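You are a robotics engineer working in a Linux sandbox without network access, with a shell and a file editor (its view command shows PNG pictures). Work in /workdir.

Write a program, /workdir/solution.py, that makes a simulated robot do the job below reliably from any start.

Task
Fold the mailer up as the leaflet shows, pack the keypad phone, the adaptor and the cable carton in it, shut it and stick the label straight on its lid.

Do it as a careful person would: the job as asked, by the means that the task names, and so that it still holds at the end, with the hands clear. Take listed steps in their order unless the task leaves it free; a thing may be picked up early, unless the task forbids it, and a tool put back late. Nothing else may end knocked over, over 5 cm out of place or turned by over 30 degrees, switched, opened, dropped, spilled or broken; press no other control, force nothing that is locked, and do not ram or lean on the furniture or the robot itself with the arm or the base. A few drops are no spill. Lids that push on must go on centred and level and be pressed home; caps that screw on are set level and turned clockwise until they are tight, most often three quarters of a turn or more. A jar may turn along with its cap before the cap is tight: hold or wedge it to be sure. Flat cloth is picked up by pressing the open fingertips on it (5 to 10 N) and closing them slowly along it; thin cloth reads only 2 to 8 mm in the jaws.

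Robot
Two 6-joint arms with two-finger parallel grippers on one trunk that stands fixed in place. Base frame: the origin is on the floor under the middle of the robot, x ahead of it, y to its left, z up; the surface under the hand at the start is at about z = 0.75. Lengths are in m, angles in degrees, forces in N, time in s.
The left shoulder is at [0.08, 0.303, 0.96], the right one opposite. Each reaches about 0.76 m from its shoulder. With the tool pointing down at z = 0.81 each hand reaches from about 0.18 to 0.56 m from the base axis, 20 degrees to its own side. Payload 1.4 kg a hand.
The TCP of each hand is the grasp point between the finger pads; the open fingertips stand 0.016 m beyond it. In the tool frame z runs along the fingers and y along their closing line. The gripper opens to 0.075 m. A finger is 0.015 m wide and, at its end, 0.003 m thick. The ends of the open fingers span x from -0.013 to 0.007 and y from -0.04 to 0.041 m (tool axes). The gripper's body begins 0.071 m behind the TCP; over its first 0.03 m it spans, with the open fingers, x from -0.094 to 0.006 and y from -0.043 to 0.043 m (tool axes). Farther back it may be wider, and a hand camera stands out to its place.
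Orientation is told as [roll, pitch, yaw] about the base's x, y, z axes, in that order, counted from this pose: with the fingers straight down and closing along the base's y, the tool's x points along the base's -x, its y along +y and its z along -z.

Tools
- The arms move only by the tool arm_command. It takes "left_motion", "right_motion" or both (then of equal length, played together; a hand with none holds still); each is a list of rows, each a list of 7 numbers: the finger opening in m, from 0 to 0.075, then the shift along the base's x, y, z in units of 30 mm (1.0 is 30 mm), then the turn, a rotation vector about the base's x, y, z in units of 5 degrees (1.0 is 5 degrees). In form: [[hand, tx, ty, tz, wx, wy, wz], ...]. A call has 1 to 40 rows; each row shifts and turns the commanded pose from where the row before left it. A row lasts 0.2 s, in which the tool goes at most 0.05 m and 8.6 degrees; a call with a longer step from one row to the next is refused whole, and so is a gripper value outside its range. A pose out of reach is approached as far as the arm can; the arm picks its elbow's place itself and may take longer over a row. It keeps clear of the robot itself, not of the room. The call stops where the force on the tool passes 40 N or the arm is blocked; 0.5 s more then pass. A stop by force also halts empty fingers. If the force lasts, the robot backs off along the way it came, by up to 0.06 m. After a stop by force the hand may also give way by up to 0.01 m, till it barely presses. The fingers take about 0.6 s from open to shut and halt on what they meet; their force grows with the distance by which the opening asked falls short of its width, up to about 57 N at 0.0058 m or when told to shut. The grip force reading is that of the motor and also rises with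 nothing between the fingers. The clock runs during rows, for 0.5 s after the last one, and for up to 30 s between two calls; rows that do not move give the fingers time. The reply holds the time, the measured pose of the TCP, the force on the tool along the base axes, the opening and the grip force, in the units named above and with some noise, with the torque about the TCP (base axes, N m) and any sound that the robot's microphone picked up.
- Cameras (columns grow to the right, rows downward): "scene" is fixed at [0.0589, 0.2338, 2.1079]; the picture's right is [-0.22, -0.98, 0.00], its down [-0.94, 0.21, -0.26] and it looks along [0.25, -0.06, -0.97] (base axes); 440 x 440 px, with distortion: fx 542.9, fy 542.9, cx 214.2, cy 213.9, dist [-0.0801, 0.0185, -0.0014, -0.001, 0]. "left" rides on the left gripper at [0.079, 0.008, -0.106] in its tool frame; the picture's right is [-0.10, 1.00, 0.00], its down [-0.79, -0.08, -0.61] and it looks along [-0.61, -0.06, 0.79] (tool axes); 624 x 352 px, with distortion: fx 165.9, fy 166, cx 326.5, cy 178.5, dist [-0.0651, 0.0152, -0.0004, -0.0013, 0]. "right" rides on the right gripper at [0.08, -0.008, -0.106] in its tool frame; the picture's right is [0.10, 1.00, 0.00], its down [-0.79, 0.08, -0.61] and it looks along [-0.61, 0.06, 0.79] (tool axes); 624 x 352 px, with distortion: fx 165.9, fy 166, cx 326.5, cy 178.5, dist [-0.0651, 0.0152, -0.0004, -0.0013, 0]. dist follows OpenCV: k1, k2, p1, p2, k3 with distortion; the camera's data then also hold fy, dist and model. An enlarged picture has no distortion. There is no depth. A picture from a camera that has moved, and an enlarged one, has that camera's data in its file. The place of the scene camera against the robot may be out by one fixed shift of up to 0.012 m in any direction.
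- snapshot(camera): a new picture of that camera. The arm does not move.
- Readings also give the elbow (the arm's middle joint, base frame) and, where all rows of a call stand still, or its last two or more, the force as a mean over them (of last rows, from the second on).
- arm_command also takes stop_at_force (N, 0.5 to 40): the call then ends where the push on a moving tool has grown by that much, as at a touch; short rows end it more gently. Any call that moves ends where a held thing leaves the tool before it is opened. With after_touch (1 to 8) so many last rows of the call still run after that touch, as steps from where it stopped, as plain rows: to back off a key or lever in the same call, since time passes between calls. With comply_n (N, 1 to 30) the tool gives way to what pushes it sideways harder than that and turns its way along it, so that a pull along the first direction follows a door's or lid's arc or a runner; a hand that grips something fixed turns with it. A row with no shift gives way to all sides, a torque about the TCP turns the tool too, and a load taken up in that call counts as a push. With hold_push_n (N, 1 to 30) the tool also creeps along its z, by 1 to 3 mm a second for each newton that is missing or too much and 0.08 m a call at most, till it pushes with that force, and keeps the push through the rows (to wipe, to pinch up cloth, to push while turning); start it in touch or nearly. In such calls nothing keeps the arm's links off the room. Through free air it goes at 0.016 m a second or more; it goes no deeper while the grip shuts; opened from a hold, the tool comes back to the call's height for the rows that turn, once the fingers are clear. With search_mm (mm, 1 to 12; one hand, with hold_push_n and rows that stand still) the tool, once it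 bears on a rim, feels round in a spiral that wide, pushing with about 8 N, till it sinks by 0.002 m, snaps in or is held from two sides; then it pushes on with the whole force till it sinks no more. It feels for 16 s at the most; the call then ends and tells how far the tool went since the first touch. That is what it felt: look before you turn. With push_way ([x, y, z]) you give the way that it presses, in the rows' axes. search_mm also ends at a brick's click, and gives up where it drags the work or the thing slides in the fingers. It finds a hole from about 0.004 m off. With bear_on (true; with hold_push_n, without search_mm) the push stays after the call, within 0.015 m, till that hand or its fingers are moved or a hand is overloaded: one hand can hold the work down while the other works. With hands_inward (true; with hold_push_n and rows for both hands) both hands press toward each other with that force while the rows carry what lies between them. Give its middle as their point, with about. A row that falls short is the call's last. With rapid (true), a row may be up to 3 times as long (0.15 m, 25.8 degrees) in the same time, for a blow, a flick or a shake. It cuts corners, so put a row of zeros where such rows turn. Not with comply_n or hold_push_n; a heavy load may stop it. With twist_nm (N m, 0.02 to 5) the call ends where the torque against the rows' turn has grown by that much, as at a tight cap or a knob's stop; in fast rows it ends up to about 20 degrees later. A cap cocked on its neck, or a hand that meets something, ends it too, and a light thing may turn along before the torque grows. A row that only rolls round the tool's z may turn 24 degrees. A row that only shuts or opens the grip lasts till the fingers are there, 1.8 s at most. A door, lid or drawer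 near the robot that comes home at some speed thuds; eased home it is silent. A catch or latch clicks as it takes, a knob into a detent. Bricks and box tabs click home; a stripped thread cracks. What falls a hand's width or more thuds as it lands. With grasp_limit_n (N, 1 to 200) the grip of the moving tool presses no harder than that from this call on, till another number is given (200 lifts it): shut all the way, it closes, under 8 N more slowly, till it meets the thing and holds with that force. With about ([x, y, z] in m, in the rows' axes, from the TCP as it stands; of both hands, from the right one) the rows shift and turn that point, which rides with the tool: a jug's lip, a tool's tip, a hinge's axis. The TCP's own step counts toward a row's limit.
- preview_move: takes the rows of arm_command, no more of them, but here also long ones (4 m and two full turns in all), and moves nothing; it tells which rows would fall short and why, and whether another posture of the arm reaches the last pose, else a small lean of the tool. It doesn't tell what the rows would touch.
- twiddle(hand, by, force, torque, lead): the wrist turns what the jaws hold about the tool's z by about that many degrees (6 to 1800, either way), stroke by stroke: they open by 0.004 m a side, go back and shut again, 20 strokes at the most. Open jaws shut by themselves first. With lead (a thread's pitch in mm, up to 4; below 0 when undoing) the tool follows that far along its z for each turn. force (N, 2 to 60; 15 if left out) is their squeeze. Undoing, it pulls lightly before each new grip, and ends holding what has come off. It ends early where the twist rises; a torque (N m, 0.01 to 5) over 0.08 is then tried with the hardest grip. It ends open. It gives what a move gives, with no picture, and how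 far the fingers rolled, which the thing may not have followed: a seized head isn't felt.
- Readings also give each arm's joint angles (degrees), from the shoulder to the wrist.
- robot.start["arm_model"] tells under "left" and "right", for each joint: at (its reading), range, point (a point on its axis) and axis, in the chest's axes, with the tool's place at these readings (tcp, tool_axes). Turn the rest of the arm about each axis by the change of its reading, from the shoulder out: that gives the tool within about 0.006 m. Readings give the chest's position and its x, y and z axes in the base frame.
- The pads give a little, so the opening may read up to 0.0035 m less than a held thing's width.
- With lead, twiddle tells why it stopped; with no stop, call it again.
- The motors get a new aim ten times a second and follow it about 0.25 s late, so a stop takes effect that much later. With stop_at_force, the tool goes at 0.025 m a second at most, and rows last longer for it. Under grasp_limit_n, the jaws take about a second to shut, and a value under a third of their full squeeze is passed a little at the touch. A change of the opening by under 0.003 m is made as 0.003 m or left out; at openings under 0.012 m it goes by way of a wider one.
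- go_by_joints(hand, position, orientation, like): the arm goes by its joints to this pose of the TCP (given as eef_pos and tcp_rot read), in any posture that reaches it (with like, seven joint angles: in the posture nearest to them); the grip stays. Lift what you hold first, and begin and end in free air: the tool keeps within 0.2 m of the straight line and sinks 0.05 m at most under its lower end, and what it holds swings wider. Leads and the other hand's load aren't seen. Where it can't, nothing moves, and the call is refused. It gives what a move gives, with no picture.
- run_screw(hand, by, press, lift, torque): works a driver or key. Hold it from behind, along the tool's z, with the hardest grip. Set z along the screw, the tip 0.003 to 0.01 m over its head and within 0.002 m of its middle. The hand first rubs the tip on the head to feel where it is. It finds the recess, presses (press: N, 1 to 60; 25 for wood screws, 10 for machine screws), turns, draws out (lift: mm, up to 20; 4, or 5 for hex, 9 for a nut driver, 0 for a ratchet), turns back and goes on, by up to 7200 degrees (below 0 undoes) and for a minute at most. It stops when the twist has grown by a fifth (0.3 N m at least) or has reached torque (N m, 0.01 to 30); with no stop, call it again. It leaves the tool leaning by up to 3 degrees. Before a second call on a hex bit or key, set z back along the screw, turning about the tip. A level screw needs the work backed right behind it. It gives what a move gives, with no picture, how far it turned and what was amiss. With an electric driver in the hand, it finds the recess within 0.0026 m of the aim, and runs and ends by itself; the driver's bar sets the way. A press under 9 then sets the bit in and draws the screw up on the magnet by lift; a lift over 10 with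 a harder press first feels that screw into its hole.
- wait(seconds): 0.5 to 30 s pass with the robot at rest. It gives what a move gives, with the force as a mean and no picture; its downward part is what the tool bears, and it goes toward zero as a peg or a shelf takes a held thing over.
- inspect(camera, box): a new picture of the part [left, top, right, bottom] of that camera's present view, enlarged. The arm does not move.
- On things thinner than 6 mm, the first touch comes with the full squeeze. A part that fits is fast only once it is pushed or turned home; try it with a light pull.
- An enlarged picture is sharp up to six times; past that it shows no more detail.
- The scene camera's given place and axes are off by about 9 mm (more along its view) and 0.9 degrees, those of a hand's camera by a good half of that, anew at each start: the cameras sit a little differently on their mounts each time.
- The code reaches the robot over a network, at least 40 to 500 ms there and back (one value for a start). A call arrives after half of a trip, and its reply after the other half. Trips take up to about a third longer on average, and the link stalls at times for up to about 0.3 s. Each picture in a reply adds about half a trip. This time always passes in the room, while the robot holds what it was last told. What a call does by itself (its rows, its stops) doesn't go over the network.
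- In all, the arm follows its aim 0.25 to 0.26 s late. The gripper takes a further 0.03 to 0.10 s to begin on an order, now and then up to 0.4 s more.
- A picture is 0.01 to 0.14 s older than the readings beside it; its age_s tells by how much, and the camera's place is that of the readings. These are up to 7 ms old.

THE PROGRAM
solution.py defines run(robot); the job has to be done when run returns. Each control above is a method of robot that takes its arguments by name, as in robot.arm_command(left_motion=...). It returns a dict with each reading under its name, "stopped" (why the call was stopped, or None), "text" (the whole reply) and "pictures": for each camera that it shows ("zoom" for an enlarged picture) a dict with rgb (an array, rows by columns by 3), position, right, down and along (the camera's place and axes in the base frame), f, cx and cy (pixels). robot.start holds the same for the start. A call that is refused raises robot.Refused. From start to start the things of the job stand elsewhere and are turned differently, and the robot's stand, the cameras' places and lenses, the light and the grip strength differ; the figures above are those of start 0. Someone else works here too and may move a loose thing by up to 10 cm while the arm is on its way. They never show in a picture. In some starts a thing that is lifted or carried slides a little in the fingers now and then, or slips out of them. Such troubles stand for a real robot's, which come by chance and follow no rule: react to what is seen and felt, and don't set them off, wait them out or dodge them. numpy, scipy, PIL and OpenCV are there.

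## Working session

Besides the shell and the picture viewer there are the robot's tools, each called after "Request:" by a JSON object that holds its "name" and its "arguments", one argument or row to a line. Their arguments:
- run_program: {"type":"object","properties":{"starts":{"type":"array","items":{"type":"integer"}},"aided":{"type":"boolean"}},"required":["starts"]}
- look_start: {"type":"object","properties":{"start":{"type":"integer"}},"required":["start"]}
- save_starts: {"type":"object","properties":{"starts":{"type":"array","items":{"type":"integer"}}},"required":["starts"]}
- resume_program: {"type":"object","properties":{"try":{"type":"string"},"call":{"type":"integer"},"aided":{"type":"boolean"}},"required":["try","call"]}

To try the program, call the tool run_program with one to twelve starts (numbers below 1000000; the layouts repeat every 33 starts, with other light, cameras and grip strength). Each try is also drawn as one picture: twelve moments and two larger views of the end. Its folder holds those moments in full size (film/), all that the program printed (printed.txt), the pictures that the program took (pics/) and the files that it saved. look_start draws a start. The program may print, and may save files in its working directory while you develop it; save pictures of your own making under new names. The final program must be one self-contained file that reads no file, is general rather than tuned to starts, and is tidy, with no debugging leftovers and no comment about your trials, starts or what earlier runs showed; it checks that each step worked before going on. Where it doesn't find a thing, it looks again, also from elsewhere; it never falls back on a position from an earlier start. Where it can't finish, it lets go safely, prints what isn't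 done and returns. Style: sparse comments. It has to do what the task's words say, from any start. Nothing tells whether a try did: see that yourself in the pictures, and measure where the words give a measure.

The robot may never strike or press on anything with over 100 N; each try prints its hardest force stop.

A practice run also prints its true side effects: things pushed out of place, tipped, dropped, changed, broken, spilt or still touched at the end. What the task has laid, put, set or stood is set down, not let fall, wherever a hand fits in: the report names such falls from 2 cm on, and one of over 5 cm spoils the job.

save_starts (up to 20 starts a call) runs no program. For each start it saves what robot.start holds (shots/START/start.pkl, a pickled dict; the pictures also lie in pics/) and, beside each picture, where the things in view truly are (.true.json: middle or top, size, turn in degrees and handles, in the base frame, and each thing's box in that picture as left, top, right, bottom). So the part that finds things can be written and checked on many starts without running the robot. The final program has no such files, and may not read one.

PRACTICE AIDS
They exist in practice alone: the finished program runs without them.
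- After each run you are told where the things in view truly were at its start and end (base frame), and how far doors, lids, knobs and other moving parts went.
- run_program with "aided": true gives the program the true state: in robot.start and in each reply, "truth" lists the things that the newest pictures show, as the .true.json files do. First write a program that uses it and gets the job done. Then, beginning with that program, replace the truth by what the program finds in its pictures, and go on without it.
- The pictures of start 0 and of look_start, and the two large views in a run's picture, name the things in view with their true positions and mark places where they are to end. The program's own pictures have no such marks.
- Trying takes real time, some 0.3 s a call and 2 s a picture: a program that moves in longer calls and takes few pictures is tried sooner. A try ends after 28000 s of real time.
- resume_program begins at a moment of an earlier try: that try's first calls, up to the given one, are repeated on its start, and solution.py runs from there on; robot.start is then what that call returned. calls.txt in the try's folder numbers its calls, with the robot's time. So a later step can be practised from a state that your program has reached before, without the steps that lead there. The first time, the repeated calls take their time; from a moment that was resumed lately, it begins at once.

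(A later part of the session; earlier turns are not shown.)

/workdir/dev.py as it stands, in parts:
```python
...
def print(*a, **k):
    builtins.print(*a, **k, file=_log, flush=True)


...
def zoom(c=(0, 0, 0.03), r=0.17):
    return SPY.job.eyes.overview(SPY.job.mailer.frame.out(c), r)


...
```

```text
truly, at the start (base frame, m): mailer middle [0.413, -0.057, 0.751], turned -66.0 degrees; keypad phone middle [0.39, 0.271, 0.758], turned 77.0 degrees; mailer inside top [0.417, -0.055, 0.753], turned -66.0 degrees; adaptor middle [0.556, 0.208, 0.761], turned 147.0 degrees; cable carton middle [0.632, 0.23, 0.759], turned -3.0 degrees; label middle [0.416, -0.358, 0.825], turned -98.0 degrees; mailer front wall middle [0.335, -0.091, 0.751], turned to 0.0 degrees (shut 90.0, open 0.0); mailer left front ear middle [0.289, 0.016, 0.751], turned to -0.0 degrees (shut 90.0, open 0.0); mailer right front ear middle [0.383, -0.197, 0.751], turned to -0.0 degrees (shut 90.0, open 0.0); blue lead middle [0.403, 0.513, 0.752]; mailer left outer wall middle [0.362, 0.06, 0.751], turned to -0.0 degrees (shut 90.0, open 0.0); green lead middle [0.403, 0.401, 0.752]; mailer right outer wall middle [0.464, -0.173, 0.751], turned to -0.0 degrees (shut 90.0, open 0.0); mailer back wall middle [0.491, -0.022, 0.751], turned to -0.0 degrees (shut 90.0, open 0.0); mailer left wall top middle [0.348, 0.092, 0.751], turned to 0.0 degrees (shut 90.0, open 0.0); mailer right wall top middle [0.478, -0.205, 0.751], turned to 0.0 degrees (shut 90.0, open 0.0)
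truly, at the end (base frame, m): cable carton middle [0.394, 0.086, 0.779], turned 87.0 degrees; label middle [0.392, 0.052, 0.814], turned -85.0 degrees; blue lead middle [0.403, 0.513, 0.752]; green lead middle [0.403, 0.401, 0.752]; label feeder middle [0.467, -0.365, 0.787], turned -98.0 degrees; blue plug middle [0.51, 0.537, 0.754], turned -90.0 degrees; yellow plug middle [0.514, 0.599, 0.755], turned -90.0 degrees; blue plug middle [0.511, 0.489, 0.755], turned -90.0 degrees; green plug middle [0.512, 0.425, 0.756], turned -90.0 degrees; green plug middle [0.512, 0.377, 0.756], turned -90.0 degrees
truly, parts that move: mailer front wall turns from 90 (shut) to 0 (open) degrees: 0 at the start, 0 to 100.4 on the way, 89.2 at the end; mailer left front ear turns from 90 (shut) to 0 (open) degrees: -0 at the start, -0 to 170.1 on the way, 89.5 at the end; mailer right front ear turns from 90 (shut) to 0 (open) degrees: -0 at the start, -0 to 172 on the way, 89.5 at the end; mailer left outer wall turns from 90 (shut) to 0 (open) degrees: -0 at the start, -0 to 90.4 on the way, 89.6 at the end; mailer right outer wall turns from 90 (shut) to 0 (open) degrees: -0 at the start, -0.3 to 90.4 on the way, 89.6 at the end; mailer back wall turns from 90 (shut) to 0 (open) degrees: -0 at the start, -0 to 143.7 on the way, 91.2 at the end; mailer left wall top turns from 90 (shut) to 0 (open) degrees: 0 at the start, -0.1 to 98.6 on the way, 85.7 at the end; mailer right wall top turns from 90 (shut) to 0 (open) degrees: 0 at the start, -1 to 98.6 on the way, 82.2 at the end
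all steps

start 13: the program ran to its end; ended at 384 s after 222 calls; force stops 0; side effects: mp label is still touched; picture: runs/088_start13/film.png
truly, at the start (base frame, m): mailer middle [0.361, 0.028, 0.751], turned -86.0 degrees; keypad phone middle [0.355, 0.357, 0.758], turned 131.0 degrees; mailer inside top [0.365, 0.028, 0.753], turned -86.0 degrees; adaptor middle [0.561, 0.262, 0.761], turned 79.0 degrees; cable carton middle [0.627, 0.171, 0.759], turned -80.0 degrees; label middle [0.492, -0.286, 0.825], turned -69.0 degrees; mailer left wall top middle [0.35, 0.19, 0.751], turned to 0.0 degrees (shut 90.0, open 0.0); mailer left inner wall middle [0.348, 0.224, 0.751], turned to 0.0 degrees (shut 90.0, open 0.0); mailer left outer wall middle [0.352, 0.155, 0.751], turned to -0.0 degrees (shut 90.0, open 0.0); mailer left front ear middle [0.269, 0.139, 0.751], turned to -0.0 degrees (shut 90.0, open 0.0); mailer left back ear middle [0.437, 0.149, 0.751], turned to 0.0 degrees (shut 90.0, open 0.0); mailer front wall middle [0.276, 0.023, 0.751], turned to 0.0 degrees (shut 90.0, open 0.0); mailer left lid wing middle [0.523, 0.146, 0.751], turned to 0.0 degrees (shut 90.0, open 0.0); mailer back wall middle [0.446, 0.034, 0.751], turned to -0.0 degrees (shut 90.0, open 0.0); green lead middle [0.353, 0.451, 0.752]; green plug middle [0.462, 0.427, 0.756], turned -90.0 degrees
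truly, at the end (base frame, m): mailer middle [0.423, -0.011, 0.751], turned 31.0 degrees; keypad phone middle [0.355, 0.357, 0.758], turned 131.0 degrees; mailer inside top [0.421, -0.007, 0.753], turned 31.0 degrees; adaptor middle [0.561, 0.262, 0.761], turned 79.0 degrees; cable carton middle [0.626, 0.173, 0.759], turned -82.0 degrees; label middle [0.474, -0.259, 0.909], turned -64.0 degrees; label feeder middle [0.54, -0.268, 0.787], turned -69.0 degrees; blue lead middle [0.353, 0.563, 0.752]; mailer left front ear middle [0.362, -0.134, 0.774], turned to 0.0 degrees (shut 90.0, open 0.0); green lead middle [0.353, 0.451, 0.752]; mailer front wall middle [0.462, -0.074, 0.775], turned to 48.9 degrees (shut 90.0, open 0.0); blue plug middle [0.461, 0.539, 0.755], turned -90.0 degrees; blue plug middle [0.46, 0.587, 0.754], turned -90.0 degrees; green plug middle [0.462, 0.475, 0.756], turned -90.0 degrees; mailer left outer wall middle [0.314, -0.077, 0.752], turned to 0.1 degrees (shut 90.0, open 0.0); yellow plug middle [0.464, 0.649, 0.755], turned -90.0 degrees
truly, parts that move: mailer left wall top turns from 90 (shut) to 0 (open) degrees: 0 at the start, -0.1 to 0 on the way, -0 at the end; mailer left inner wall turns from 90 (shut) to 0 (open) degrees: 0 at the start, 0 to 0 on the way, 0 at the end; mailer left outer wall turns from 90 (shut) to 0 (open) degrees: -0 at the start, -0 to 2.4 on the way, 0.1 at the end; mailer left front ear turns from 90 (shut) to 0 (open) degrees: -0 at the start, -0 to -0 on the way, 0 at the end; mailer left back ear turns from 90 (shut) to 0 (open) degrees: 0 at the start, -12.6 to 1.3 on the way, -1.9 at the end; mailer front wall turns from 90 (shut) to 0 (open) degrees: 0 at the start, 0 to 99.6 on the way,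 48.9 at the end; mailer left lid wing turns from 90 (shut) to 0 (open) degrees: 0 at the start, 0 to 13.3 on the way, 1.2 at the end; mailer back wall turns from 90 (shut) to 0 (open) degrees: -0 at the start, -0 to 143.3 on the way, 76.6 at the end
bad after fold_left_ears

start 4: the program ran to its end; ended at 648 s after 331 calls; force stops 1, the hardest at 41 N; side effects: mp label is still touched; picture: runs/088_start4/film.png
truly, at the start (base frame, m): mailer middle [0.406, -0.109, 0.751], turned 16.0 degrees; keypad phone middle [0.24, 0.252, 0.758], turned 155.0 degrees; mailer inside top [0.405, -0.105, 0.753], turned 16.0 degrees; adaptor middle [0.479, 0.223, 0.761], turned 14.0 degrees; cable carton middle [0.356, 0.3, 0.759], turned -62.0 degrees; label middle [0.437, -0.281, 0.825], turned -102.0 degrees; mailer left outer wall middle [0.284, -0.145, 0.751], turned to -0.0 degrees (shut 90.0, open 0.0); mailer left back ear middle [0.271, -0.061, 0.751], turned to 0.0 degrees (shut 90.0, open 0.0); mailer left wall top middle [0.25, -0.154, 0.751], turned to 0.0 degrees (shut 90.0, open 0.0); mailer back wall middle [0.382, -0.027, 0.751], turned to -0.0 degrees (shut 90.0, open 0.0); blue lead middle [0.303, 0.513, 0.752]; mailer left inner wall middle [0.217, -0.164, 0.751], turned to 0.0 degrees (shut 90.0, open 0.0); green lead middle [0.303, 0.401, 0.752]; mailer left front ear middle [0.318, -0.222, 0.751], turned to -0.0 degrees (shut 90.0, open 0.0); mailer left lid wing middle [0.256, 0.024, 0.751], turned to 0.0 degrees (shut 90.0, open 0.0); mailer front wall middle [0.43, -0.191, 0.751], turned to 0.0 degrees (shut 90.0, open 0.0)
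truly, at the end (base frame, m): mailer middle [0.378, 0.029, 0.758], turned -69.0 degrees; keypad phone middle [0.281, 0.304, 0.758], turned -1.0 degrees; mailer inside top [0.382, 0.031, 0.759], turned -69.0 degrees; adaptor middle [0.45, 0.331, 0.761], turned 89.0 degrees; cable carton middle [0.559, 0.251, 0.759], turned -106.0 degrees; label middle [0.439, -0.25, 0.915], turned -98.0 degrees; label feeder middle [0.487, -0.292, 0.787], turned -102.0 degrees; blue lead middle [0.303, 0.513, 0.752]; mailer right inner wall middle [0.449, -0.154, 0.758], turned to 0.8 degrees (shut 90.0, open 0.0); mailer right front ear middle [0.353, -0.105, 0.787], turned to -0.0 degrees (shut 90.0, open 0.0); mailer right wall top middle [0.437, -0.122, 0.758], turned to -0.8 degrees (shut 90.0, open 0.0); mailer right outer wall middle [0.424, -0.09, 0.758], turned to -0.0 degrees (shut 90.0, open 0.0); green lead middle [0.303, 0.401, 0.752]; blue plug middle [0.41, 0.537, 0.754], turned -90.0 degrees; yellow plug middle [0.414, 0.599, 0.755], turned -90.0 degrees; blue plug middle [0.411, 0.489, 0.755], turned -90.0 degrees
truly, parts that move: mailer left outer wall turns from 90 (shut) to 0 (open) degrees: -0 at the start, -0 to 0.9 on the way, 0.3 at the end; mailer left back ear turns from 90 (shut) to 0 (open) degrees: 0 at the start, 0 to 0.9 on the way, 0.8 at the end; mailer left wall top turns from 90 (shut) to 0 (open) degrees: 0 at the start, -0.1 to 0 on the way, -0.1 at the end; mailer back wall turns from 90 (shut) to 0 (open) degrees: -0 at the start, -0 to 59.4 on the way, 9.1 at the end; mailer left inner wall turns from 90 (shut) to 0 (open) degrees: 0 at the start, -0.1 to 0 on the way, -0.1 at the end; mailer left front ear turns from 90 (shut) to 0 (open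) degrees: -0 at the start, -0 to 0.2 on the way, 0.2 at the end; mailer left lid wing turns from 90 (shut) to 0 (open) degrees: 0 at the start, -0.3 to 0.8 on the way, -0.3 at the end; mailer front wall turns from 90 (shut) to 0 (open) degrees: 0 at the start, -0.7 to 102.7 on the way, 45.9 at the end
bad after fold_ends

start 17: the program ran to its end; ended at 593 s after 362 calls; force stops 0; side effects: mp label is still touched; picture: runs/088_start17/film.png
truly, at the start (base frame, m): mailer middle [0.538, 0.035, 0.751], turned 90.0 degrees; keypad phone middle [0.413, 0.391, 0.758], turned 21.0 degrees; mailer inside top [0.534, 0.035, 0.753], turned 90.0 degrees; adaptor middle [0.431, 0.252, 0.761], turned 166.0 degrees; cable carton middle [0.592, 0.378, 0.759], turned -127.0 degrees; label middle [0.621, -0.251, 0.825], turned -93.0 degrees; mailer tuck flap middle [0.289, 0.037, 0.751], turned to -0.0 degrees (shut 90.0, open 0.0); mailer left lid wing middle [0.368, -0.071, 0.751], turned to 0.0 degrees (shut 90.0, open 0.0); mailer lid middle [0.369, 0.037, 0.751], turned to -0.0 degrees (shut 90.0, open 0.0); blue lead middle [0.453, 0.613, 0.752]; green lead middle [0.453, 0.501, 0.752]; mailer left back ear middle [0.453, -0.08, 0.751], turned to 0.0 degrees (shut 90.0, open 0.0); mailer back wall middle [0.453, 0.036, 0.751], turned to -0.0 degrees (shut 90.0, open 0.0); mailer right lid wing middle [0.37, 0.144, 0.751], turned to 0.0 degrees (shut 90.0, open 0.0); mailer right back ear middle [0.455, 0.152, 0.751], turned to 0.0 degrees (shut 90.0, open 0.0); mailer left outer wall middle [0.537, -0.092, 0.751], turned to -0.0 degrees (shut 90.0, open 0.0)
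truly, at the end (base frame, m): mailer middle [0.401, 0.055, 0.751], turned -78.0 degrees; keypad phone middle [0.413, 0.391, 0.758], turned 21.0 degrees; mailer inside top [0.405, 0.056, 0.753], turned -78.0 degrees; adaptor middle [0.509, 0.381, 0.761], turned -150.0 degrees; cable carton middle [0.592, 0.378, 0.759], turned -127.0 degrees; label middle [0.617, -0.218, 0.909], turned -88.0 degrees; label feeder middle [0.672, -0.254, 0.787], turned -93.0 degrees; mailer right lid wing middle [0.5, -0.035, 0.864], turned to 0.1 degrees (shut 90.0, open 0.0); mailer right inner wall middle [0.44, -0.138, 0.753], turned to 0.7 degrees (shut 90.0, open 0.0); mailer right wall top middle [0.433, -0.104, 0.752], turned to -0.7 degrees (shut 90.0, open 0.0); green lead middle [0.453, 0.501, 0.752]; mailer right back ear middle [0.457, -0.032, 0.786], turned to 80.0 degrees (shut 90.0, open 0.0); blue lead middle [0.453, 0.613, 0.752]; mailer right outer wall middle [0.426, -0.07, 0.752], turned to 0.7 degrees (shut 90.0, open 0.0); mailer right front ear middle [0.366, -0.049, 0.79], turned to 83.5 degrees (shut 90.0, open 0.0); mailer tuck flap middle [0.496, 0.074, 0.942], turned to -0.4 degrees (shut 90.0, open 0.0)
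truly, parts that move: mailer tuck flap turns from 90 (shut) to 0 (open) degrees: -0 at the start, -0.5 to 0.2 on the way, -0.4 at the end; mailer left lid wing turns from 90 (shut) to 0 (open) degrees: 0 at the start, 0 to 15.3 on the way, 2.4 at the end; mailer lid turns from 90 (shut) to 0 (open) degrees: -0 at the start, -0 to 10.4 on the way, 0.5 at the end; mailer left back ear turns from 90 (shut) to 0 (open) degrees: 0 at the start, -13.5 to 166.8 on the way, 86.2 at the end; mailer back wall turns from 90 (shut) to 0 (open) degrees: -0 at the start, -0 to 143.8 on the way, 77 at the end; mailer right lid wing turns from 90 (shut) to 0 (open) degrees: 0 at the start, 0 to 0.2 on the way, 0.1 at the end; mailer right back ear turns from 90 (shut) to 0 (open) degrees: 0 at the start, -13.5 to 156.4 on the way, 80 at the end; mailer left outer wall turns from 90 (shut) to 0 (open) degrees: -0 at the start, -0.1 to 90.5 on the way, 51.9 at the end
exception in fold_left_side

start 22: the program ran to its end; ended at 621 s after 357 calls; force stops 0; side effects: mp label is still touched; picture: runs/088_start22/film.png
truly, at the start (base frame, m): mailer middle [0.383, -0.005, 0.751], turned -96.0 degrees; keypad phone middle [0.407, 0.303, 0.758], turned 165.0 degrees; mailer inside top [0.387, -0.005, 0.753], turned -96.0 degrees; adaptor middle [0.557, 0.204, 0.761], turned -84.0 degrees; cable carton middle [0.68, 0.129, 0.759], turned 166.0 degrees; label middle [0.544, -0.313, 0.825], turned -106.0 degrees; mailer right front ear middle [0.287, -0.111, 0.751], turned to -0.0 degrees (shut 90.0, open 0.0); mailer right outer wall middle [0.369, -0.132, 0.751], turned to -0.0 degrees (shut 90.0, open 0.0); mailer right wall top middle [0.365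, -0.166, 0.751], turned to 0.0 degrees (shut 90.0, open 0.0); mailer front wall middle [0.299, 0.005, 0.751], turned to -0.0 degrees (shut 90.0, open 0.0); mailer right inner wall middle [0.361, -0.2, 0.751], turned to 0.0 degrees (shut 90.0, open 0.0); mailer right back ear middle [0.454, -0.13, 0.751], turned to 0.0 degrees (shut 90.0, open 0.0); mailer back wall middle [0.468, -0.014, 0.751], turned to -0.0 degrees (shut 90.0, open 0.0); mailer left front ear middle [0.313, 0.12, 0.751], turned to -0.0 degrees (shut 90.0, open 0.0); mailer left wall top middle [0.401, 0.157, 0.751], turned to 0.0 degrees (shut 90.0, open 0.0); mailer left inner wall middle [0.405, 0.191, 0.751], turned to 0.0 degrees (shut 90.0, open 0.0)
truly, at the end (base frame, m): mailer middle [0.417, -0.031, 0.751], turned -90.0 degrees; keypad phone middle [0.422, -0.039, 0.761], turned -1.0 degrees; mailer inside top [0.421, -0.031, 0.753], turned -90.0 degrees; adaptor middle [0.428, -0.066, 0.781], turned -91.0 degrees; cable carton middle [0.68, 0.129, 0.759], turned 166.0 degrees; label middle [0.548, -0.283, 0.912], turned -103.0 degrees; label feeder middle [0.593, -0.327, 0.787], turned -106.0 degrees; mailer right lid wing middle [0.473, -0.139, 0.867], turned to 0.0 degrees (shut 90.0, open 0.0); mailer right wall top middle [0.417, -0.124, 0.815], turned to 83.1 degrees (shut 90.0, open 0.0); mailer right inner wall middle [0.417, -0.12, 0.784], turned to 96.2 degrees (shut 90.0, open 0.0); blue lead middle [0.403, 0.513, 0.752]; mailer tuck flap middle [0.477, -0.031, 0.947], turned to -1.4 degrees (shut 90.0, open 0.0); mailer lid middle [0.474, -0.031, 0.867], turned to -0.7 degrees (shut 90.0, open 0.0); green lead middle [0.403, 0.401, 0.752]; mailer back wall middle [0.472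, -0.031, 0.783], turned to 89.1 degrees (shut 90.0, open 0.0); blue plug middle [0.51, 0.537, 0.754], turned -90.0 degrees
truly, parts that move: mailer right front ear turns from 90 (shut) to 0 (open) degrees: -0 at the start, -0 to 172 on the way, 89.5 at the end; mailer right outer wall turns from 90 (shut) to 0 (open) degrees: -0 at the start, -0 to 90.4 on the way, 89.6 at the end; mailer right wall top turns from 90 (shut) to 0 (open) degrees: 0 at the start, -1 to 98.1 on the way, 83.1 at the end; mailer front wall turns from 90 (shut) to 0 (open) degrees: -0 at the start, -0 to 100.8 on the way, 89.3 at the end; mailer right inner wall turns from 90 (shut) to 0 (open) degrees: 0 at the start, 0 to 110 on the way, 96.2 at the end; mailer right back ear turns from 90 (shut) to 0 (open) degrees: 0 at the start, -12.4 to 161.6 on the way, 89.5 at the end; mailer back wall turns from 90 (shut) to 0 (open) degrees: -0 at the start, -0 to 143.2 on the way, 89.1 at the end; mailer left front ear turns from 90 (shut) to 0 (open) degrees: -0 at the start, -0 to 171.1 on the way, 89.5 at the end
exception in pack_all

start 131: the program ran to its end; ended at 970 s after 535 calls; force stops 3, the hardest at 40 N; side effects: none; picture: runs/088_start131/film.png
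truly, at the start (base frame, m): mailer middle [0.434, 0.085, 0.751], turned -79.0 degrees; keypad phone middle [0.374, 0.376, 0.758], turned 110.0 degrees; mailer inside top [0.438, 0.086, 0.753], turned -79.0 degrees; adaptor middle [0.508, 0.472, 0.761], turned -110.0 degrees; cable carton middle [0.573, 0.357, 0.759], turned 13.0 degrees; label middle [0.558, -0.219, 0.825], turned -51.0 degrees; mailer right front ear middle [0.374, -0.045, 0.751], turned to -0.0 degrees (shut 90.0, open 0.0); mailer front wall middle [0.351, 0.068, 0.751], turned to 0.0 degrees (shut 90.0, open 0.0); mailer right outer wall middle [0.459, -0.04, 0.751], turned to -0.0 degrees (shut 90.0, open 0.0); mailer right wall top middle [0.466, -0.074, 0.751], turned to 0.0 degrees (shut 90.0, open 0.0); mailer right inner wall middle [0.472, -0.108, 0.751], turned to 0.0 degrees (shut 90.0, open 0.0); mailer left front ear middle [0.329, 0.183, 0.751], turned to -0.0 degrees (shut 90.0, open 0.0); green lead middle [0.403, 0.551, 0.752]; mailer right back ear middle [0.539, -0.013, 0.751], turned to 0.0 degrees (shut 90.0, open 0.0); mailer left outer wall middle [0.409, 0.21, 0.751], turned to -0.0 degrees (shut 90.0, open 0.0); mailer back wall middle [0.518, 0.102, 0.751], turned to -0.0 degrees (shut 90.0, open 0.0)
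truly, at the end (base frame, m): mailer middle [0.388, 0.072, 0.751], turned -84.0 degrees; cable carton middle [0.396, 0.097, 0.779], turned 97.0 degrees; label middle [0.379, 0.071, 0.814], turned -78.0 degrees; green lead middle [0.403, 0.551, 0.752]; blue lead middle [0.403, 0.663, 0.752]; green plug middle [0.512, 0.575, 0.756], turned -90.0 degrees; green plug middle [0.512, 0.527, 0.756], turned -90.0 degrees; blue plug middle [0.511, 0.639, 0.755], turned -90.0 degrees; blue plug middle [0.51, 0.687, 0.754], turned -90.0 degrees; yellow plug middle [0.514, 0.749, 0.755], turned -90.0 degrees; mailer left wall top middle [0.378, 0.164, 0.815], turned to 78.4 degrees (shut 90.0, open 0.0)
truly, parts that move: mailer right front ear turns from 90 (shut) to 0 (open) degrees: -0 at the start, -0 to 172 on the way, 89.5 at the end; mailer front wall turns from 90 (shut) to 0 (open) degrees: 0 at the start, 0 to 99.5 on the way, 89.4 at the end; mailer right outer wall turns from 90 (shut) to 0 (open) degrees: -0 at the start, -0 to 90.4 on the way, 89.6 at the end; mailer right wall top turns from 90 (shut) to 0 (open) degrees: 0 at the start, -1.1 to 98.2 on the way, 83.1 at the end; mailer right inner wall turns from 90 (shut) to 0 (open) degrees: 0 at the start, 0 to 112.1 on the way, 96.2 at the end; mailer left front ear turns from 90 (shut) to 0 (open) degrees: -0 at the start, -0 to 172 on the way, 89.5 at the end; mailer right back ear turns from 90 (shut) to 0 (open) degrees: 0 at the start, -15.1 to 165.6 on the way, 89.5 at the end; mailer left outer wall turns from 90 (shut) to 0 (open) degrees: -0 at the start, -0 to 90.8 on the way, 89.7 at the end
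all steps
```

```bash
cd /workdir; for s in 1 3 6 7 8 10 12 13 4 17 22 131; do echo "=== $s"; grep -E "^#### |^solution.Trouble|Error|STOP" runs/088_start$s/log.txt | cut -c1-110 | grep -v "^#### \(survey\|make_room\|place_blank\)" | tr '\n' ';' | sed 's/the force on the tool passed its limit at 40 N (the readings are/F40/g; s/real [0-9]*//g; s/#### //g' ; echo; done
```

```text
=== 1
  [148] STOP stopped in row 3 (right hand): the held thing left the tool; the commanded pose is now the measur;  [178] STOP stopped in row 3 (right hand): the held thing left the tool; the commanded pose is now the measur;  [262] STOP stopped in row 2 (left hand): the arm was blocked (hand on something outside); the commanded pose;fold_ends call 267 t=435 ;fold_left_ears call 336 t=550 ;ABORT fold_left_ears;
=== 3
fold_ends call 141 t=260 ;fold_left_ears call 190 t=360 ;fold_right_ears call 226 t=423 ;fold_left_side call 260 t=477 ;fold_right_side call 306 t=547 ;pack_all call 385 t=674 ;fold_flaps call 454 t=798 ;shut call 479 t=837 ;ABORT shut;
=== 6
FAIL survey Traceback (most recent call last):;
=== 7
fold_ends call 183 t=260 ;fold_left_ears call 247 t=361 ;fold_right_ears call 279 t=410 ;  [303] STOP stopped in row 2 (left hand): F40 fr;  [307] STOP stopped in row 3 (left hand): the force on the tool passed its limit at 43 N (the readings are fr;  [308] STOP stopped in row 9 (left hand): F40 fr;FAIL fold_left_side Traceback (most recent call last):;
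=== 8
fold_ends call 179 t=311 ;fold_left_ears call 230 t=413 ;fold_right_ears call 261 t=470 ;fold_left_side call 286 t=513 ;fold_right_side call 317 t=564 ;FAIL pack_all Traceback (most recent call last):;
=== 10
fold_ends call 189 t=286 ;fold_left_ears call 252 t=388 ;fold_right_ears call 282 t=437 ;fold_left_side call 308 t=476 ;fold_right_side call 347 t=530 ;pack_all call 415 t=622 ;  [436] STOP stopped in row 4 (right hand): the held thing left the tool; the commanded pose is now the measur;fold_flaps call 480 t=725 ;shut call 502 t=756 ;  [537] STOP stopped in row 4 (left hand): F40 fr;stick_label call 541 t=838 ;
=== 12
fold_ends call 202 t=334 ;fold_left_ears call 264 t=448 ;fold_right_ears call 296 t=503 ;fold_left_side call 321 t=545 ;fold_right_side call 366 t=613 ;pack_all call 445 t=738 ;fold_flaps call 507 t=851 ;shut call 528 t=885 ;  [561] STOP stopped in row 19 (left hand): F40 f;  [564] STOP stopped in row 3 (left hand): F40 fr;stick_label call 566 t=967 ;
=== 13
fold_ends call 140 t=236 ;fold_left_ears call 199 t=345 ;ABORT fold_left_ears;
=== 4
  [241] STOP stopped in row 3 (right hand): the held thing left the tool; the commanded pose is now the measur;  [266] STOP stopped in row 2 (left hand): the force on the tool passed its limit at 41 N (the readings are fr;fold_ends call 315 t=620 ;ABORT fold_ends;
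=== 17
fold_ends call 206 t=342 ;fold_left_ears call 264 t=442 ;fold_right_ears call 299 t=497 ;FAIL fold_left_side Traceback (most recent call last):;
=== 22
fold_ends call 138 t=246 ;fold_left_ears call 200 t=361 ;fold_right_ears call 230 t=416 ;fold_left_side call 257 t=460 ;fold_right_side call 289 t=513 ;FAIL pack_all Traceback (most recent call last):;
=== 131
fold_ends call 148 t=278 ;fold_left_ears call 201 t=387 ;fold_right_ears call 231 t=444 ;fold_left_side call 272 t=512 ;fold_right_side call 316 t=583 ;pack_all call 413 t=730 ;  [426] STOP stopped in row 4 (right hand): the held thing left the tool; the commanded pose is now the measur;fold_flaps call 473 t=848 ;shut call 493 t=883 ;  [523] STOP stopped in row 4 (left hand): F40 fr;  [530] STOP stopped in row 3 (left hand): F40 fr;  [532] STOP stopped in row 3 (left hand): F40 fr;stick_label call 535 t=970 ;
```

View /workdir/runs/088_start12/film.png

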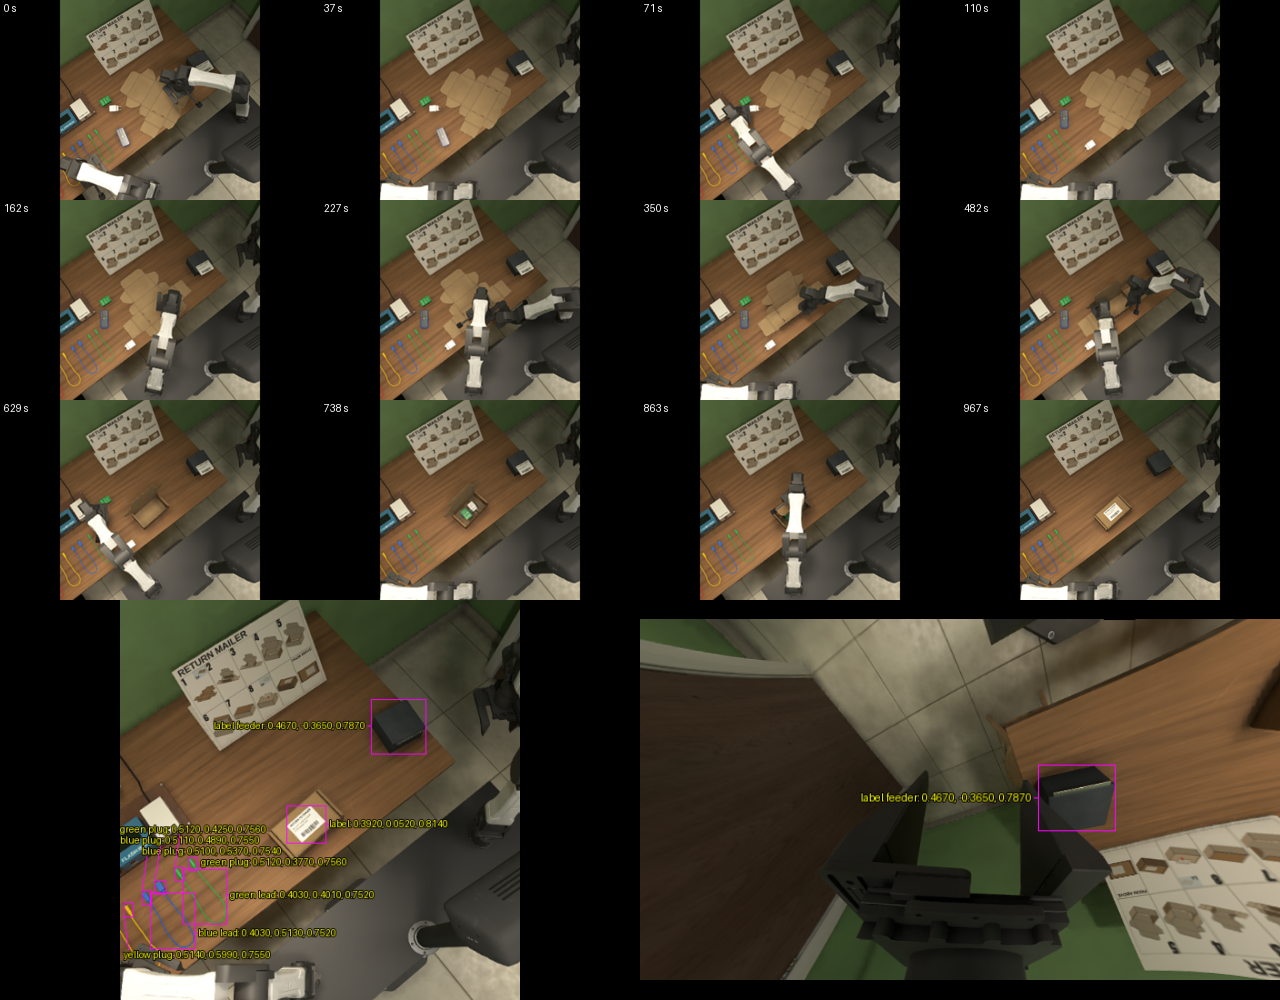

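```bash
cd /workdir && for s in 6 8 22; do echo "=== $s"; grep -A14 "#### FAIL" runs/088_start$s/log.txt | grep -E "line|Trouble|Error" | tail -3 | cut -c1-160; done; echo; cat runs/088_start6/log.txt | grep "^   \." | cut -c1-200; for s in 8 22; do echo "=== $s"; sed -n '/#### fold_right_side/,/#### FAIL/p' runs/088_start$s/log.txt | grep -v "follow+\|previews" | cut -c1-130; done
```

```text
=== 6
  File "solution.py", line 1755, in find_label
    raise Trouble("the label is not to be seen")
<run_path>.Trouble: the label is not to be seen
=== 8
  File "solution.py", line 2121, in g
  File "solution.py", line 1723, in pack
  File "solution.py", line 1669, in shift
=== 22
  File "solution.py", line 2121, in g
  File "solution.py", line 1723, in pack
  File "solution.py", line 1669, in shift

   .find_blank (0.412 0.028 17) [-32   7   1] -1 t0
   .calibrate [0.2 0.2 0.2 0.3 0.2] (0.378 0.026 16) [ 1 -1  1] -0 t0
   .find_blank (0.378 0.026 16) [ 1 -2  1] -0 t0
=== 8
#### fold_right_side call 317 t=564 real 1294
317 #### m[3 -2 1] -0 
== ckpt fold_right_side call 317
   .spot keypad phone (0.540 0.307 -14) [-2 -2  8] -1 t0
325 pick+4 L[117 293 136] F[-4 0 -1] w72 m[3 -2 1] -0 lbe=90 liw=96 low=90 lwt=83
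326 pick+5 L[118 293 71] F[0 0 1] w72 m[3 -2 1] -0 lbe=90 liw=96 low=90 lwt=83
   .in_place True
330 pick+11 L[119 292 5] F[0 1 2] w72 m[3 -2 1] -0 lbe=90 liw=96 low=90
331 pick+14 L[120 292 5] F[-3 0 2] w47 g24 m[3 -2 1] -0 lbe=90 liw=96 low=90
332 pick+16 L[118 292 66] F[3 0 -1] w47 g22 m[3 -2 1] -0 lbe=90 liw=96 low=90 lwt=83
   .pick True keypad phone (0, 27) w47
333 set_down+2 L[-1 1 93] F[-3 3 -2] w47 g24 m[3 -2 1] -0 bw=89 fw=89 lfe=90 liw=96 low=90 lwt=83 rwt=84
  [337] >> the left forearm leant on something, up to 8 N
337 set_down+6 L[10 -5 9] F[0 0 1] w47 g23 m[4 -4 2] -0 bw=88 fw=89 lbe=90 lfe=90 liw=96 low=90 lwt=83 rbe=90 riw=95 row=90
338 set_down+9 L[10 -5 9] F[1 -1 1] w56 m[4 -4 3] -0 t1 bw=88 fw=89 lbe=90 lfe=90 liw=96 low=90 lwt=83 rbe=90 riw=95 row=90
339 set_down+10 L[3 1 93] F[-1 0 -1] w57 m[-3 -1 1] -0 bw=89 fw=89 lbe=90 liw=96 low=90 lwt=83 l=-2 rwt=84
   .set_down True keypad phone (0.416 0.019 -92) [ 3  1 11] -1 t0
340 pack+15 L[-5 199 115] F[3 -1 0] w75 m[-3 -1 1] -0 fw=89 lbe=90 lfe=90 liw=96 low=90 lwt=83
341 withdraw+1 L[-7 200 155] F[-1 0 -3] w75 m[-3 -1 1] -0 fw=89 lbe=90 lfe=90 liw=96 low=90 lwt=83
   .pack keypad phone [ 6 -2 11] -91 t0
   .spot adaptor (0.641 0.258 246) [14 -3 11] 0 t0
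345 draw+17 L[222 243 77] F[0 0 1] w0 m[-3 -1 1] -0 lbe=90 liw=96 low=90 lwt=83
348 draw+19 L[185 244 27] F[0 1 2] w0 m[-3 -1 1] -0 lbe=90 lfe=90 liw=96 low=90 lwt=83
349 let_go+4 L[182 244 83] F[2 0 0] w0 m[-3 -1 1] -0 lbe=90 lfe=90 liw=96 low=90 lwt=83
350 withdraw+1 L[182 244 123] F[0 -1 -1] w0 m[-3 -1 1] -0 lbe=90 liw=96 low=90 lwt=83
   .spot adaptor (0.605 0.259 244) [13 -2 11] 2 t0
356 pick+4 L[186 243 137] F[-5 2 -1] w61 m[-3 -1 1] -0 lbe=90 liw=96 low=90 lwt=83
357 pick+5 L[184 244 69] F[-4 1 1] w61 m[-3 -1 1] -0 lbe=90 lfe=90 liw=96 low=90 lwt=83
   .in_place True
363 pick+11 L[187 244 10] F[0 0 0] w61 m[-3 -1 1] -0 lbe=90 lfe=90 liw=96 low=90 lwt=83
364 pick+14 L[187 245 5] F[2 1 2] w38 g20 m[-3 -1 1] -0 lbe=90 lfe=90 liw=96 low=90 lwt=83
365 pick+16 L[184 245 65] F[-3 1 -1] w38 g21 m[-3 -1 1] -0 lbe=90 lfe=90 liw=96 low=90 lwt=83
   .pick True adaptor (180, 39) w38
366 set_down+2 L[17 -28 95] F[-2 3 0] w38 g20 m[-63 -116 1] 50 bw=91 lbe=90 liw=96 lwt=83 l=3 rbe=90 rwt=84
371 set_down+6 L[19 -61 60] F[-5 0 18] w38 g22 m[-51 -120 1] 31 bw=91 lbe=90 lfe=90 liw=93 llwg=12 low=90 lwt=86 l=39 rbe=90 rwt=8
372 set_down+9 L[25 -55 55] F[-1 -1 6] w48 m[-42 -120 1] 26 bw=91 fw=90 lbe=90 lfe=90 liw=92 llwg=4 low=90 lwt=87 l=45 rbe=90
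373 set_down+10 L[17 -33 95] F[0 0 -1] w48 m[-53 -118 1] 31 bw=91 lbe=90 lfe=90 liw=92 low=90 lwt=87 l=22
   .set_down True adaptor (0.430 -0.013 -2) [  8 -28  36] 74 t90
374 pack+15 L[-2 202 118] F[1 0 0] w74 m[-53 -118 1] 31 lbe=90 lfe=90 liw=92 low=90 lwt=87 l=22
375 withdraw+1 L[-3 202 157] F[0 0 -2] w74 m[-53 -118 1] 31 lbe=90 lfe=90 liw=92 low=90 lwt=87 l=22
   .pack adaptor [97 12 36] 43 t90
   .spot cable carton (0.729 0.127 -76) [ 0 -4  9] 0 t0
#### FAIL pack_all Traceback (most recent call last):
=== 22
#### fold_right_side call 289 t=513 real 1236
289 #### m[15 -3 1] -0 rfe=90 rwt=83
== ckpt fold_right_side call 289
   .spot keypad phone (0.394 0.305 76) [  1 -13   8] -1 t0
297 pick+4 L[-12 335 137] F[-2 1 0] w72 m[15 -3 1] -0 lfe=90 liw=95 low=90 lwt=84
298 pick+5 L[-13 335 68] F[1 0 1] w72 m[15 -3 1] -0 lfe=90 liw=95 low=90 lwt=84
   .in_place True
304 pick+11 L[-17 337 5] F[0 0 3] w72 m[15 -3 1] -0 lbe=90 lfe=90 liw=95 low=90 lwt=84
305 pick+14 L[-16 338 5] F[-1 1 4] w47 g21 m[15 -3 1] -0 lbe=90 lfe=90 liw=95 low=90 lwt=84
306 pick+16 L[-18 336 68] F[0 0 -3] w47 g21 m[15 -3 1] -0 lfe=90 liw=95 low=90 lwt=84
   .pick True keypad phone (0, 27) w47
307 set_down+2 L[0 0 92] F[-4 2 -2] w47 g22 m[16 -3 1] -0 bw=89 fw=89 lfe=90 liw=95 low=90 lwt=84 rwt=83
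  [311] >> the left forearm leant on something, up to 7 N
311 set_down+6 L[10 -5 9] F[0 0 1] w47 g21 m[16 -3 2] -0 bw=88 fw=89 lbe=90 lfe=90 liw=95 low=90 lwt=84 rbe=90 riw=96 row=90
312 set_down+9 L[8 -5 8] F[2 0 1] w57 m[15 -3 2] -0 t1 bw=88 fw=89 lbe=90 lfe=90 liw=95 low=90 lwt=84 rbe=90 riw=96 row=90
313 set_down+10 L[1 1 90] F[1 -1 -1] w57 m[8 0 1] -0 bw=89 fw=89 lbe=90 liw=95 low=90 lwt=84 l=-2 riw=96 rwt=83
   .set_down True keypad phone (0.411 -0.031 -90) [ 9 11 11] -1 t0
314 pack+15 L[-8 199 114] F[2 -1 1] w73 m[8 0 1] -0 bw=89 fw=89 lbe=90 lfe=90 liw=95 low=90 lwt=84
315 withdraw+1 L[-8 200 154] F[0 0 -1] w73 m[8 0 1] -0 bw=89 fw=89 lbe=90 lfe=90 liw=95 low=90 lwt=84
   .pack keypad phone [ 5 -8 11] 89 t0
   .spot adaptor (0.536 0.208 6) [20 -6 11] 0 t0
322 pick+4 L[127 240 131] F[-5 2 -1] w61 m[8 0 1] -0 lbe=90 lfe=90 liw=95 low=90 lwt=84
323 pick+5 L[127 239 68] F[0 0 1] w61 m[8 0 1] -0 bw=89 lbe=90 lfe=90 liw=95 low=90 lwt=84
   .in_place True
326 pick+11 L[126 239 4] F[0 0 1] w61 m[8 0 1] -0 bw=89 lbe=90 lfe=90 liw=95 low=90 lwt=84
327 pick+14 L[126 239 4] F[0 1 2] w38 g20 m[8 0 1] -0 bw=89 lbe=90 lfe=90 liw=95 low=90 lwt=84
328 pick+16 L[126 239 65] F[3 0 -1] w38 g20 m[8 0 1] -0 bw=89 lbe=90 lfe=90 liw=95 low=90 lwt=84
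   .pick True adaptor (0, 27) w38
329 set_down+2 L[-7 -30 93] F[-2 2 -1] w38 g20 m[8 0 1] -0 bw=89 fw=89 rbe=90 rfe=90 riw=96 row=90 rwt=83
334 set_down+6 L[-2 -32 25] F[0 0 1] w38 g20 m[8 0 1] -0 bw=89 fw=89 liw=95 rbe=90 rfe=90 riw=96 row=90 rwt=83
335 set_down+9 L[-4 -32 23] F[0 0 2] w47 m[8 0 1] -0 bw=89 fw=89 liw=95 rbe=90 rfe=90 riw=96 row=90 rwt=83
336 set_down+10 L[-4 -30 89] F[0 1 -1] w47 m[8 0 1] -0 bw=89 fw=89 rbe=90 rfe=90 riw=96 row=90 rwt=83
   .set_down True adaptor (0.406 -0.062 0) [22 -4 31] -1 t0
337 pack+15 L[-3 200 115] F[3 -1 0] w75 m[8 0 1] -0 bw=89 fw=89 lbe=90 lfe=90 liw=95 low=90 lwt=84
338 withdraw+1 L[-3 200 154] F[-1 1 -1] w75 m[8 0 1] -0 bw=89 fw=89 lbe=90 lfe=90 liw=95 low=90 lwt=84
   .pack adaptor [ 11 -35  31] -1 t0
   .spot cable carton (0.668 0.135 76) [ -3 -12   9] 0 t0
#### FAIL pack_all Traceback (most recent call last):
```

```bash
cd /workdir && for s in 8 22; do echo "=== $s"; grep -A22 "#### FAIL" runs/088_start$s/log.txt | tail -14 | cut -c1-160; grep "\.plan\|\.spot\|\.set_down" runs/088_start$s/log.txt | head -12; done; ls runs/088_start6/pics | tail -8; python3 tools/mont.py 088_start6 'pics/01[6-8]_zoom.png' 3 440 2>&1 | tail -1; cat tools/mont.py
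```

```text
=== 8
  File "solution.py", line 1723, in pack
    self.shift(thing, self.room.needed({"pack": self.frame.place}, []))
    ~~~~~~~~~~^^^^^^^^^^^^^^^^^^^^^^^^^^^^^^^^^^^^^^^^^^^^^^^^^^^^^^^^^
  File "solution.py", line 1669, in shift
    return self.draw(thing)
           ~~~~~~~~~^^^^^^^
  File "solution.py", line 1710, in draw
    raise Trouble(f"the {thing.name} is out of reach")
<run_path>.Trouble: the cable carton is out of reach

   .find_label (0.546 -0.299 -26) [ 0 -1 75] 0 t0
381 pinch_lab+3 R[58 -330 143] F[1 -1 1] w30 m[-53 -118 1] 31 fw=90 l=22 rbe=90 rfe=90 riw=95 row=90 rwt=84
382 pinch_lab+4 R[71 -337 119] F[-2 0 2] w30 m[-53 -118 1] 31 fw=90 l=22 rbe=90 rfe=90 riw=95 row=90 rwt=84
384 follow+5 R[77 -341 85] F[-1 -1 2] w30 m[-53 -118 1] 31 bw=91 fw=90 l=22 rbe=90 rfe=90 riw=95 row=90 rwt=84
   .spot keypad phone (0.414 0.264 24) [-4 -3  8] 1 t0
   .spot adaptor (0.641 0.259 244) [15 -2 11] 2 t0
   .spot cable carton (0.729 0.128 -78) [ 1 -4  9] 2 t0
   .plan 3.4 (0.410 0.020 0) (0.410 0.020 0) (0.410 0.020 0) (0.410 0.020 0) (0.410 0.020 0) (0.395 0.060 5) ['keypad phone'] edge 0.328
   .spot keypad phone (0.414 0.263 24) [-3 -1  8] 1 t0
   .set_down True keypad phone (0.540 0.310 -15) [-1 -4  8] 0 t0
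   .spot keypad phone (0.540 0.307 -14) [-2 -2  8] -1 t0
   .set_down True keypad phone (0.416 0.019 -92) [ 3  1 11] -1 t0
   .spot adaptor (0.641 0.258 246) [14 -3 11] 0 t0
   .spot adaptor (0.605 0.259 244) [13 -2 11] 2 t0
   .set_down True adaptor (0.430 -0.013 -2) [  8 -28  36] 74 t90
   .spot cable carton (0.729 0.127 -76) [ 0 -4  9] 0 t0
=== 22
  File "solution.py", line 1723, in pack
    self.shift(thing, self.room.needed({"pack": self.frame.place}, []))
    ~~~~~~~~~~^^^^^^^^^^^^^^^^^^^^^^^^^^^^^^^^^^^^^^^^^^^^^^^^^^^^^^^^^
  File "solution.py", line 1669, in shift
    return self.draw(thing)
           ~~~~~~~~~^^^^^^^
  File "solution.py", line 1710, in draw
    raise Trouble(f"the {thing.name} is out of reach")
<run_path>.Trouble: the cable carton is out of reach

   .find_label (0.535 -0.309 -16) [ 9 -2 75] -0 t0
344 pinch_lab+3 R[48 -306 145] F[1 -1 1] w30 m[8 0 1] -0 rbe=90 rfe=90 riw=96 row=90 rwt=83
345 pinch_lab+4 R[63 -310 119] F[-2 0 2] w30 m[8 0 1] -0 rbe=90 rfe=90 riw=96 row=90 rwt=83
347 follow+5 R[67 -311 86] F[-1 1 2] w30 m[8 0 1] -0 rbe=90 rfe=90 riw=96 row=90 rwt=83
   .spot keypad phone (0.396 0.304 76) [  2 -11   8] -1 t0
   .spot adaptor (0.537 0.208 6) [19 -6 11] 0 t0
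   .spot cable carton (0.671 0.135 76) [ -3 -10   9] 0 t0
   .plan 2.0 (0.380 0.000 0) (0.410 -0.030 0) (0.410 -0.030 0) (0.410 -0.030 0) (0.410 -0.030 0) (0.390 0.060 5) [] edge 0.273
   .spot keypad phone (0.394 0.305 76) [  1 -13   8] -1 t0
   .set_down True keypad phone (0.411 -0.031 -90) [ 9 11 11] -1 t0
   .spot adaptor (0.536 0.208 6) [20 -6 11] 0 t0
   .set_down True adaptor (0.406 -0.062 0) [22 -4 31] -1 t0
   .spot cable carton (0.668 0.135 76) [ -3 -12   9] 0 t0
016_right.json
016_right.png
020_zoom.json
020_zoom.png
022_zoom.json
022_zoom.png
023_zoom.json
023_zoom.png
ValueError: invalid literal for int() with base 10: '088_start6'
import sys,cv2,glob,numpy as np
# mont.py run pattern cols size [i0 i1]
run=sorted(glob.glob('/workdir/runs/*'))[-1] if sys.argv[1]=='-' else glob.glob('/workdir/runs/%03d_*'%int(sys.argv[1]))[0]
fs=sorted(f for p in sys.argv[2].split(',') for f in glob.glob(run+('/pics/*%s*.png'%p if not p.startswith('/') else p)))
cols=int(sys.argv[3]); W=int(sys.argv[4])
if len(sys.argv)>5: fs=fs[int(sys.argv[5]):int(sys.argv[6])]
ims=[]
for f in fs:
    im=cv2.imread(f); h,w=im.shape[:2]
    im=cv2.resize(im,(W,int(W*h/w)),interpolation=cv2.INTER_AREA if W<w else cv2.INTER_CUBIC)
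    cv2.putText(im,f.split('/')[-1][:-4],(4,14),0,0.5,(0,255,255),1); ims.append(im)
rows=[]
for i in range(0,len(ims),cols):
    a=ims[i:i+cols]; H=max(x.shape[0] for x in a)
    a=[np.pad(x,((0,H-x.shape[0]),(0,0),(0,0))) for x in a]
    a+=[np.zeros((H,W,3),np.uint8)]*(cols-len(a)); rows.append(np.hstack(a))
cv2.imwrite('/workdir/view/a.png',np.vstack(rows)); print(run,len(fs))
```

```bash
cd /workdir && sed -i "s|else glob.glob('/workdir/runs/%03d_\*'%int(sys.argv\[1\]))\[0\]|else '/workdir/runs/'+sys.argv[1] if '_' in sys.argv[1] else glob.glob('/workdir/runs/%03d_*'%int(sys.argv[1]))[0]|" tools/mont.py && python3 - <<'E'
import cv2,numpy as np
a=cv2.imread('/workdir/runs/088_start6/pics/022_zoom.png'); b=cv2.imread('/workdir/runs/088_start6/pics/023_zoom.png')
import glob
print(sorted(glob.glob('/workdir/runs/088_start8/film/*')))
c=cv2.imread(sorted(glob.glob('/workdir/runs/088_start8/pics/*zoom.png'))[-3])
cv2.imwrite('/workdir/view/a.png',np.hstack([cv2.resize(x,(440,440)) for x in (a,b,c)]))
E
```

```text
['/workdir/runs/088_start8/film/00_0s.png', '/workdir/runs/088_start8/film/01_30s.png', '/workdir/runs/088_start8/film/02_62s.png', '/workdir/runs/088_start8/film/03_91s.png', '/workdir/runs/088_start8/film/04_130s.png', '/workdir/runs/088_start8/film/05_163s.png', '/workdir/runs/088_start8/film/06_226s.png', '/workdir/runs/088_start8/film/07_285s.png', '/workdir/runs/088_start8/film/08_398s.png', '/workdir/runs/088_start8/film/09_493s.png', '/workdir/runs/088_start8/film/10_641s.png', '/workdir/runs/088_start8/film/11_689s.png']
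```

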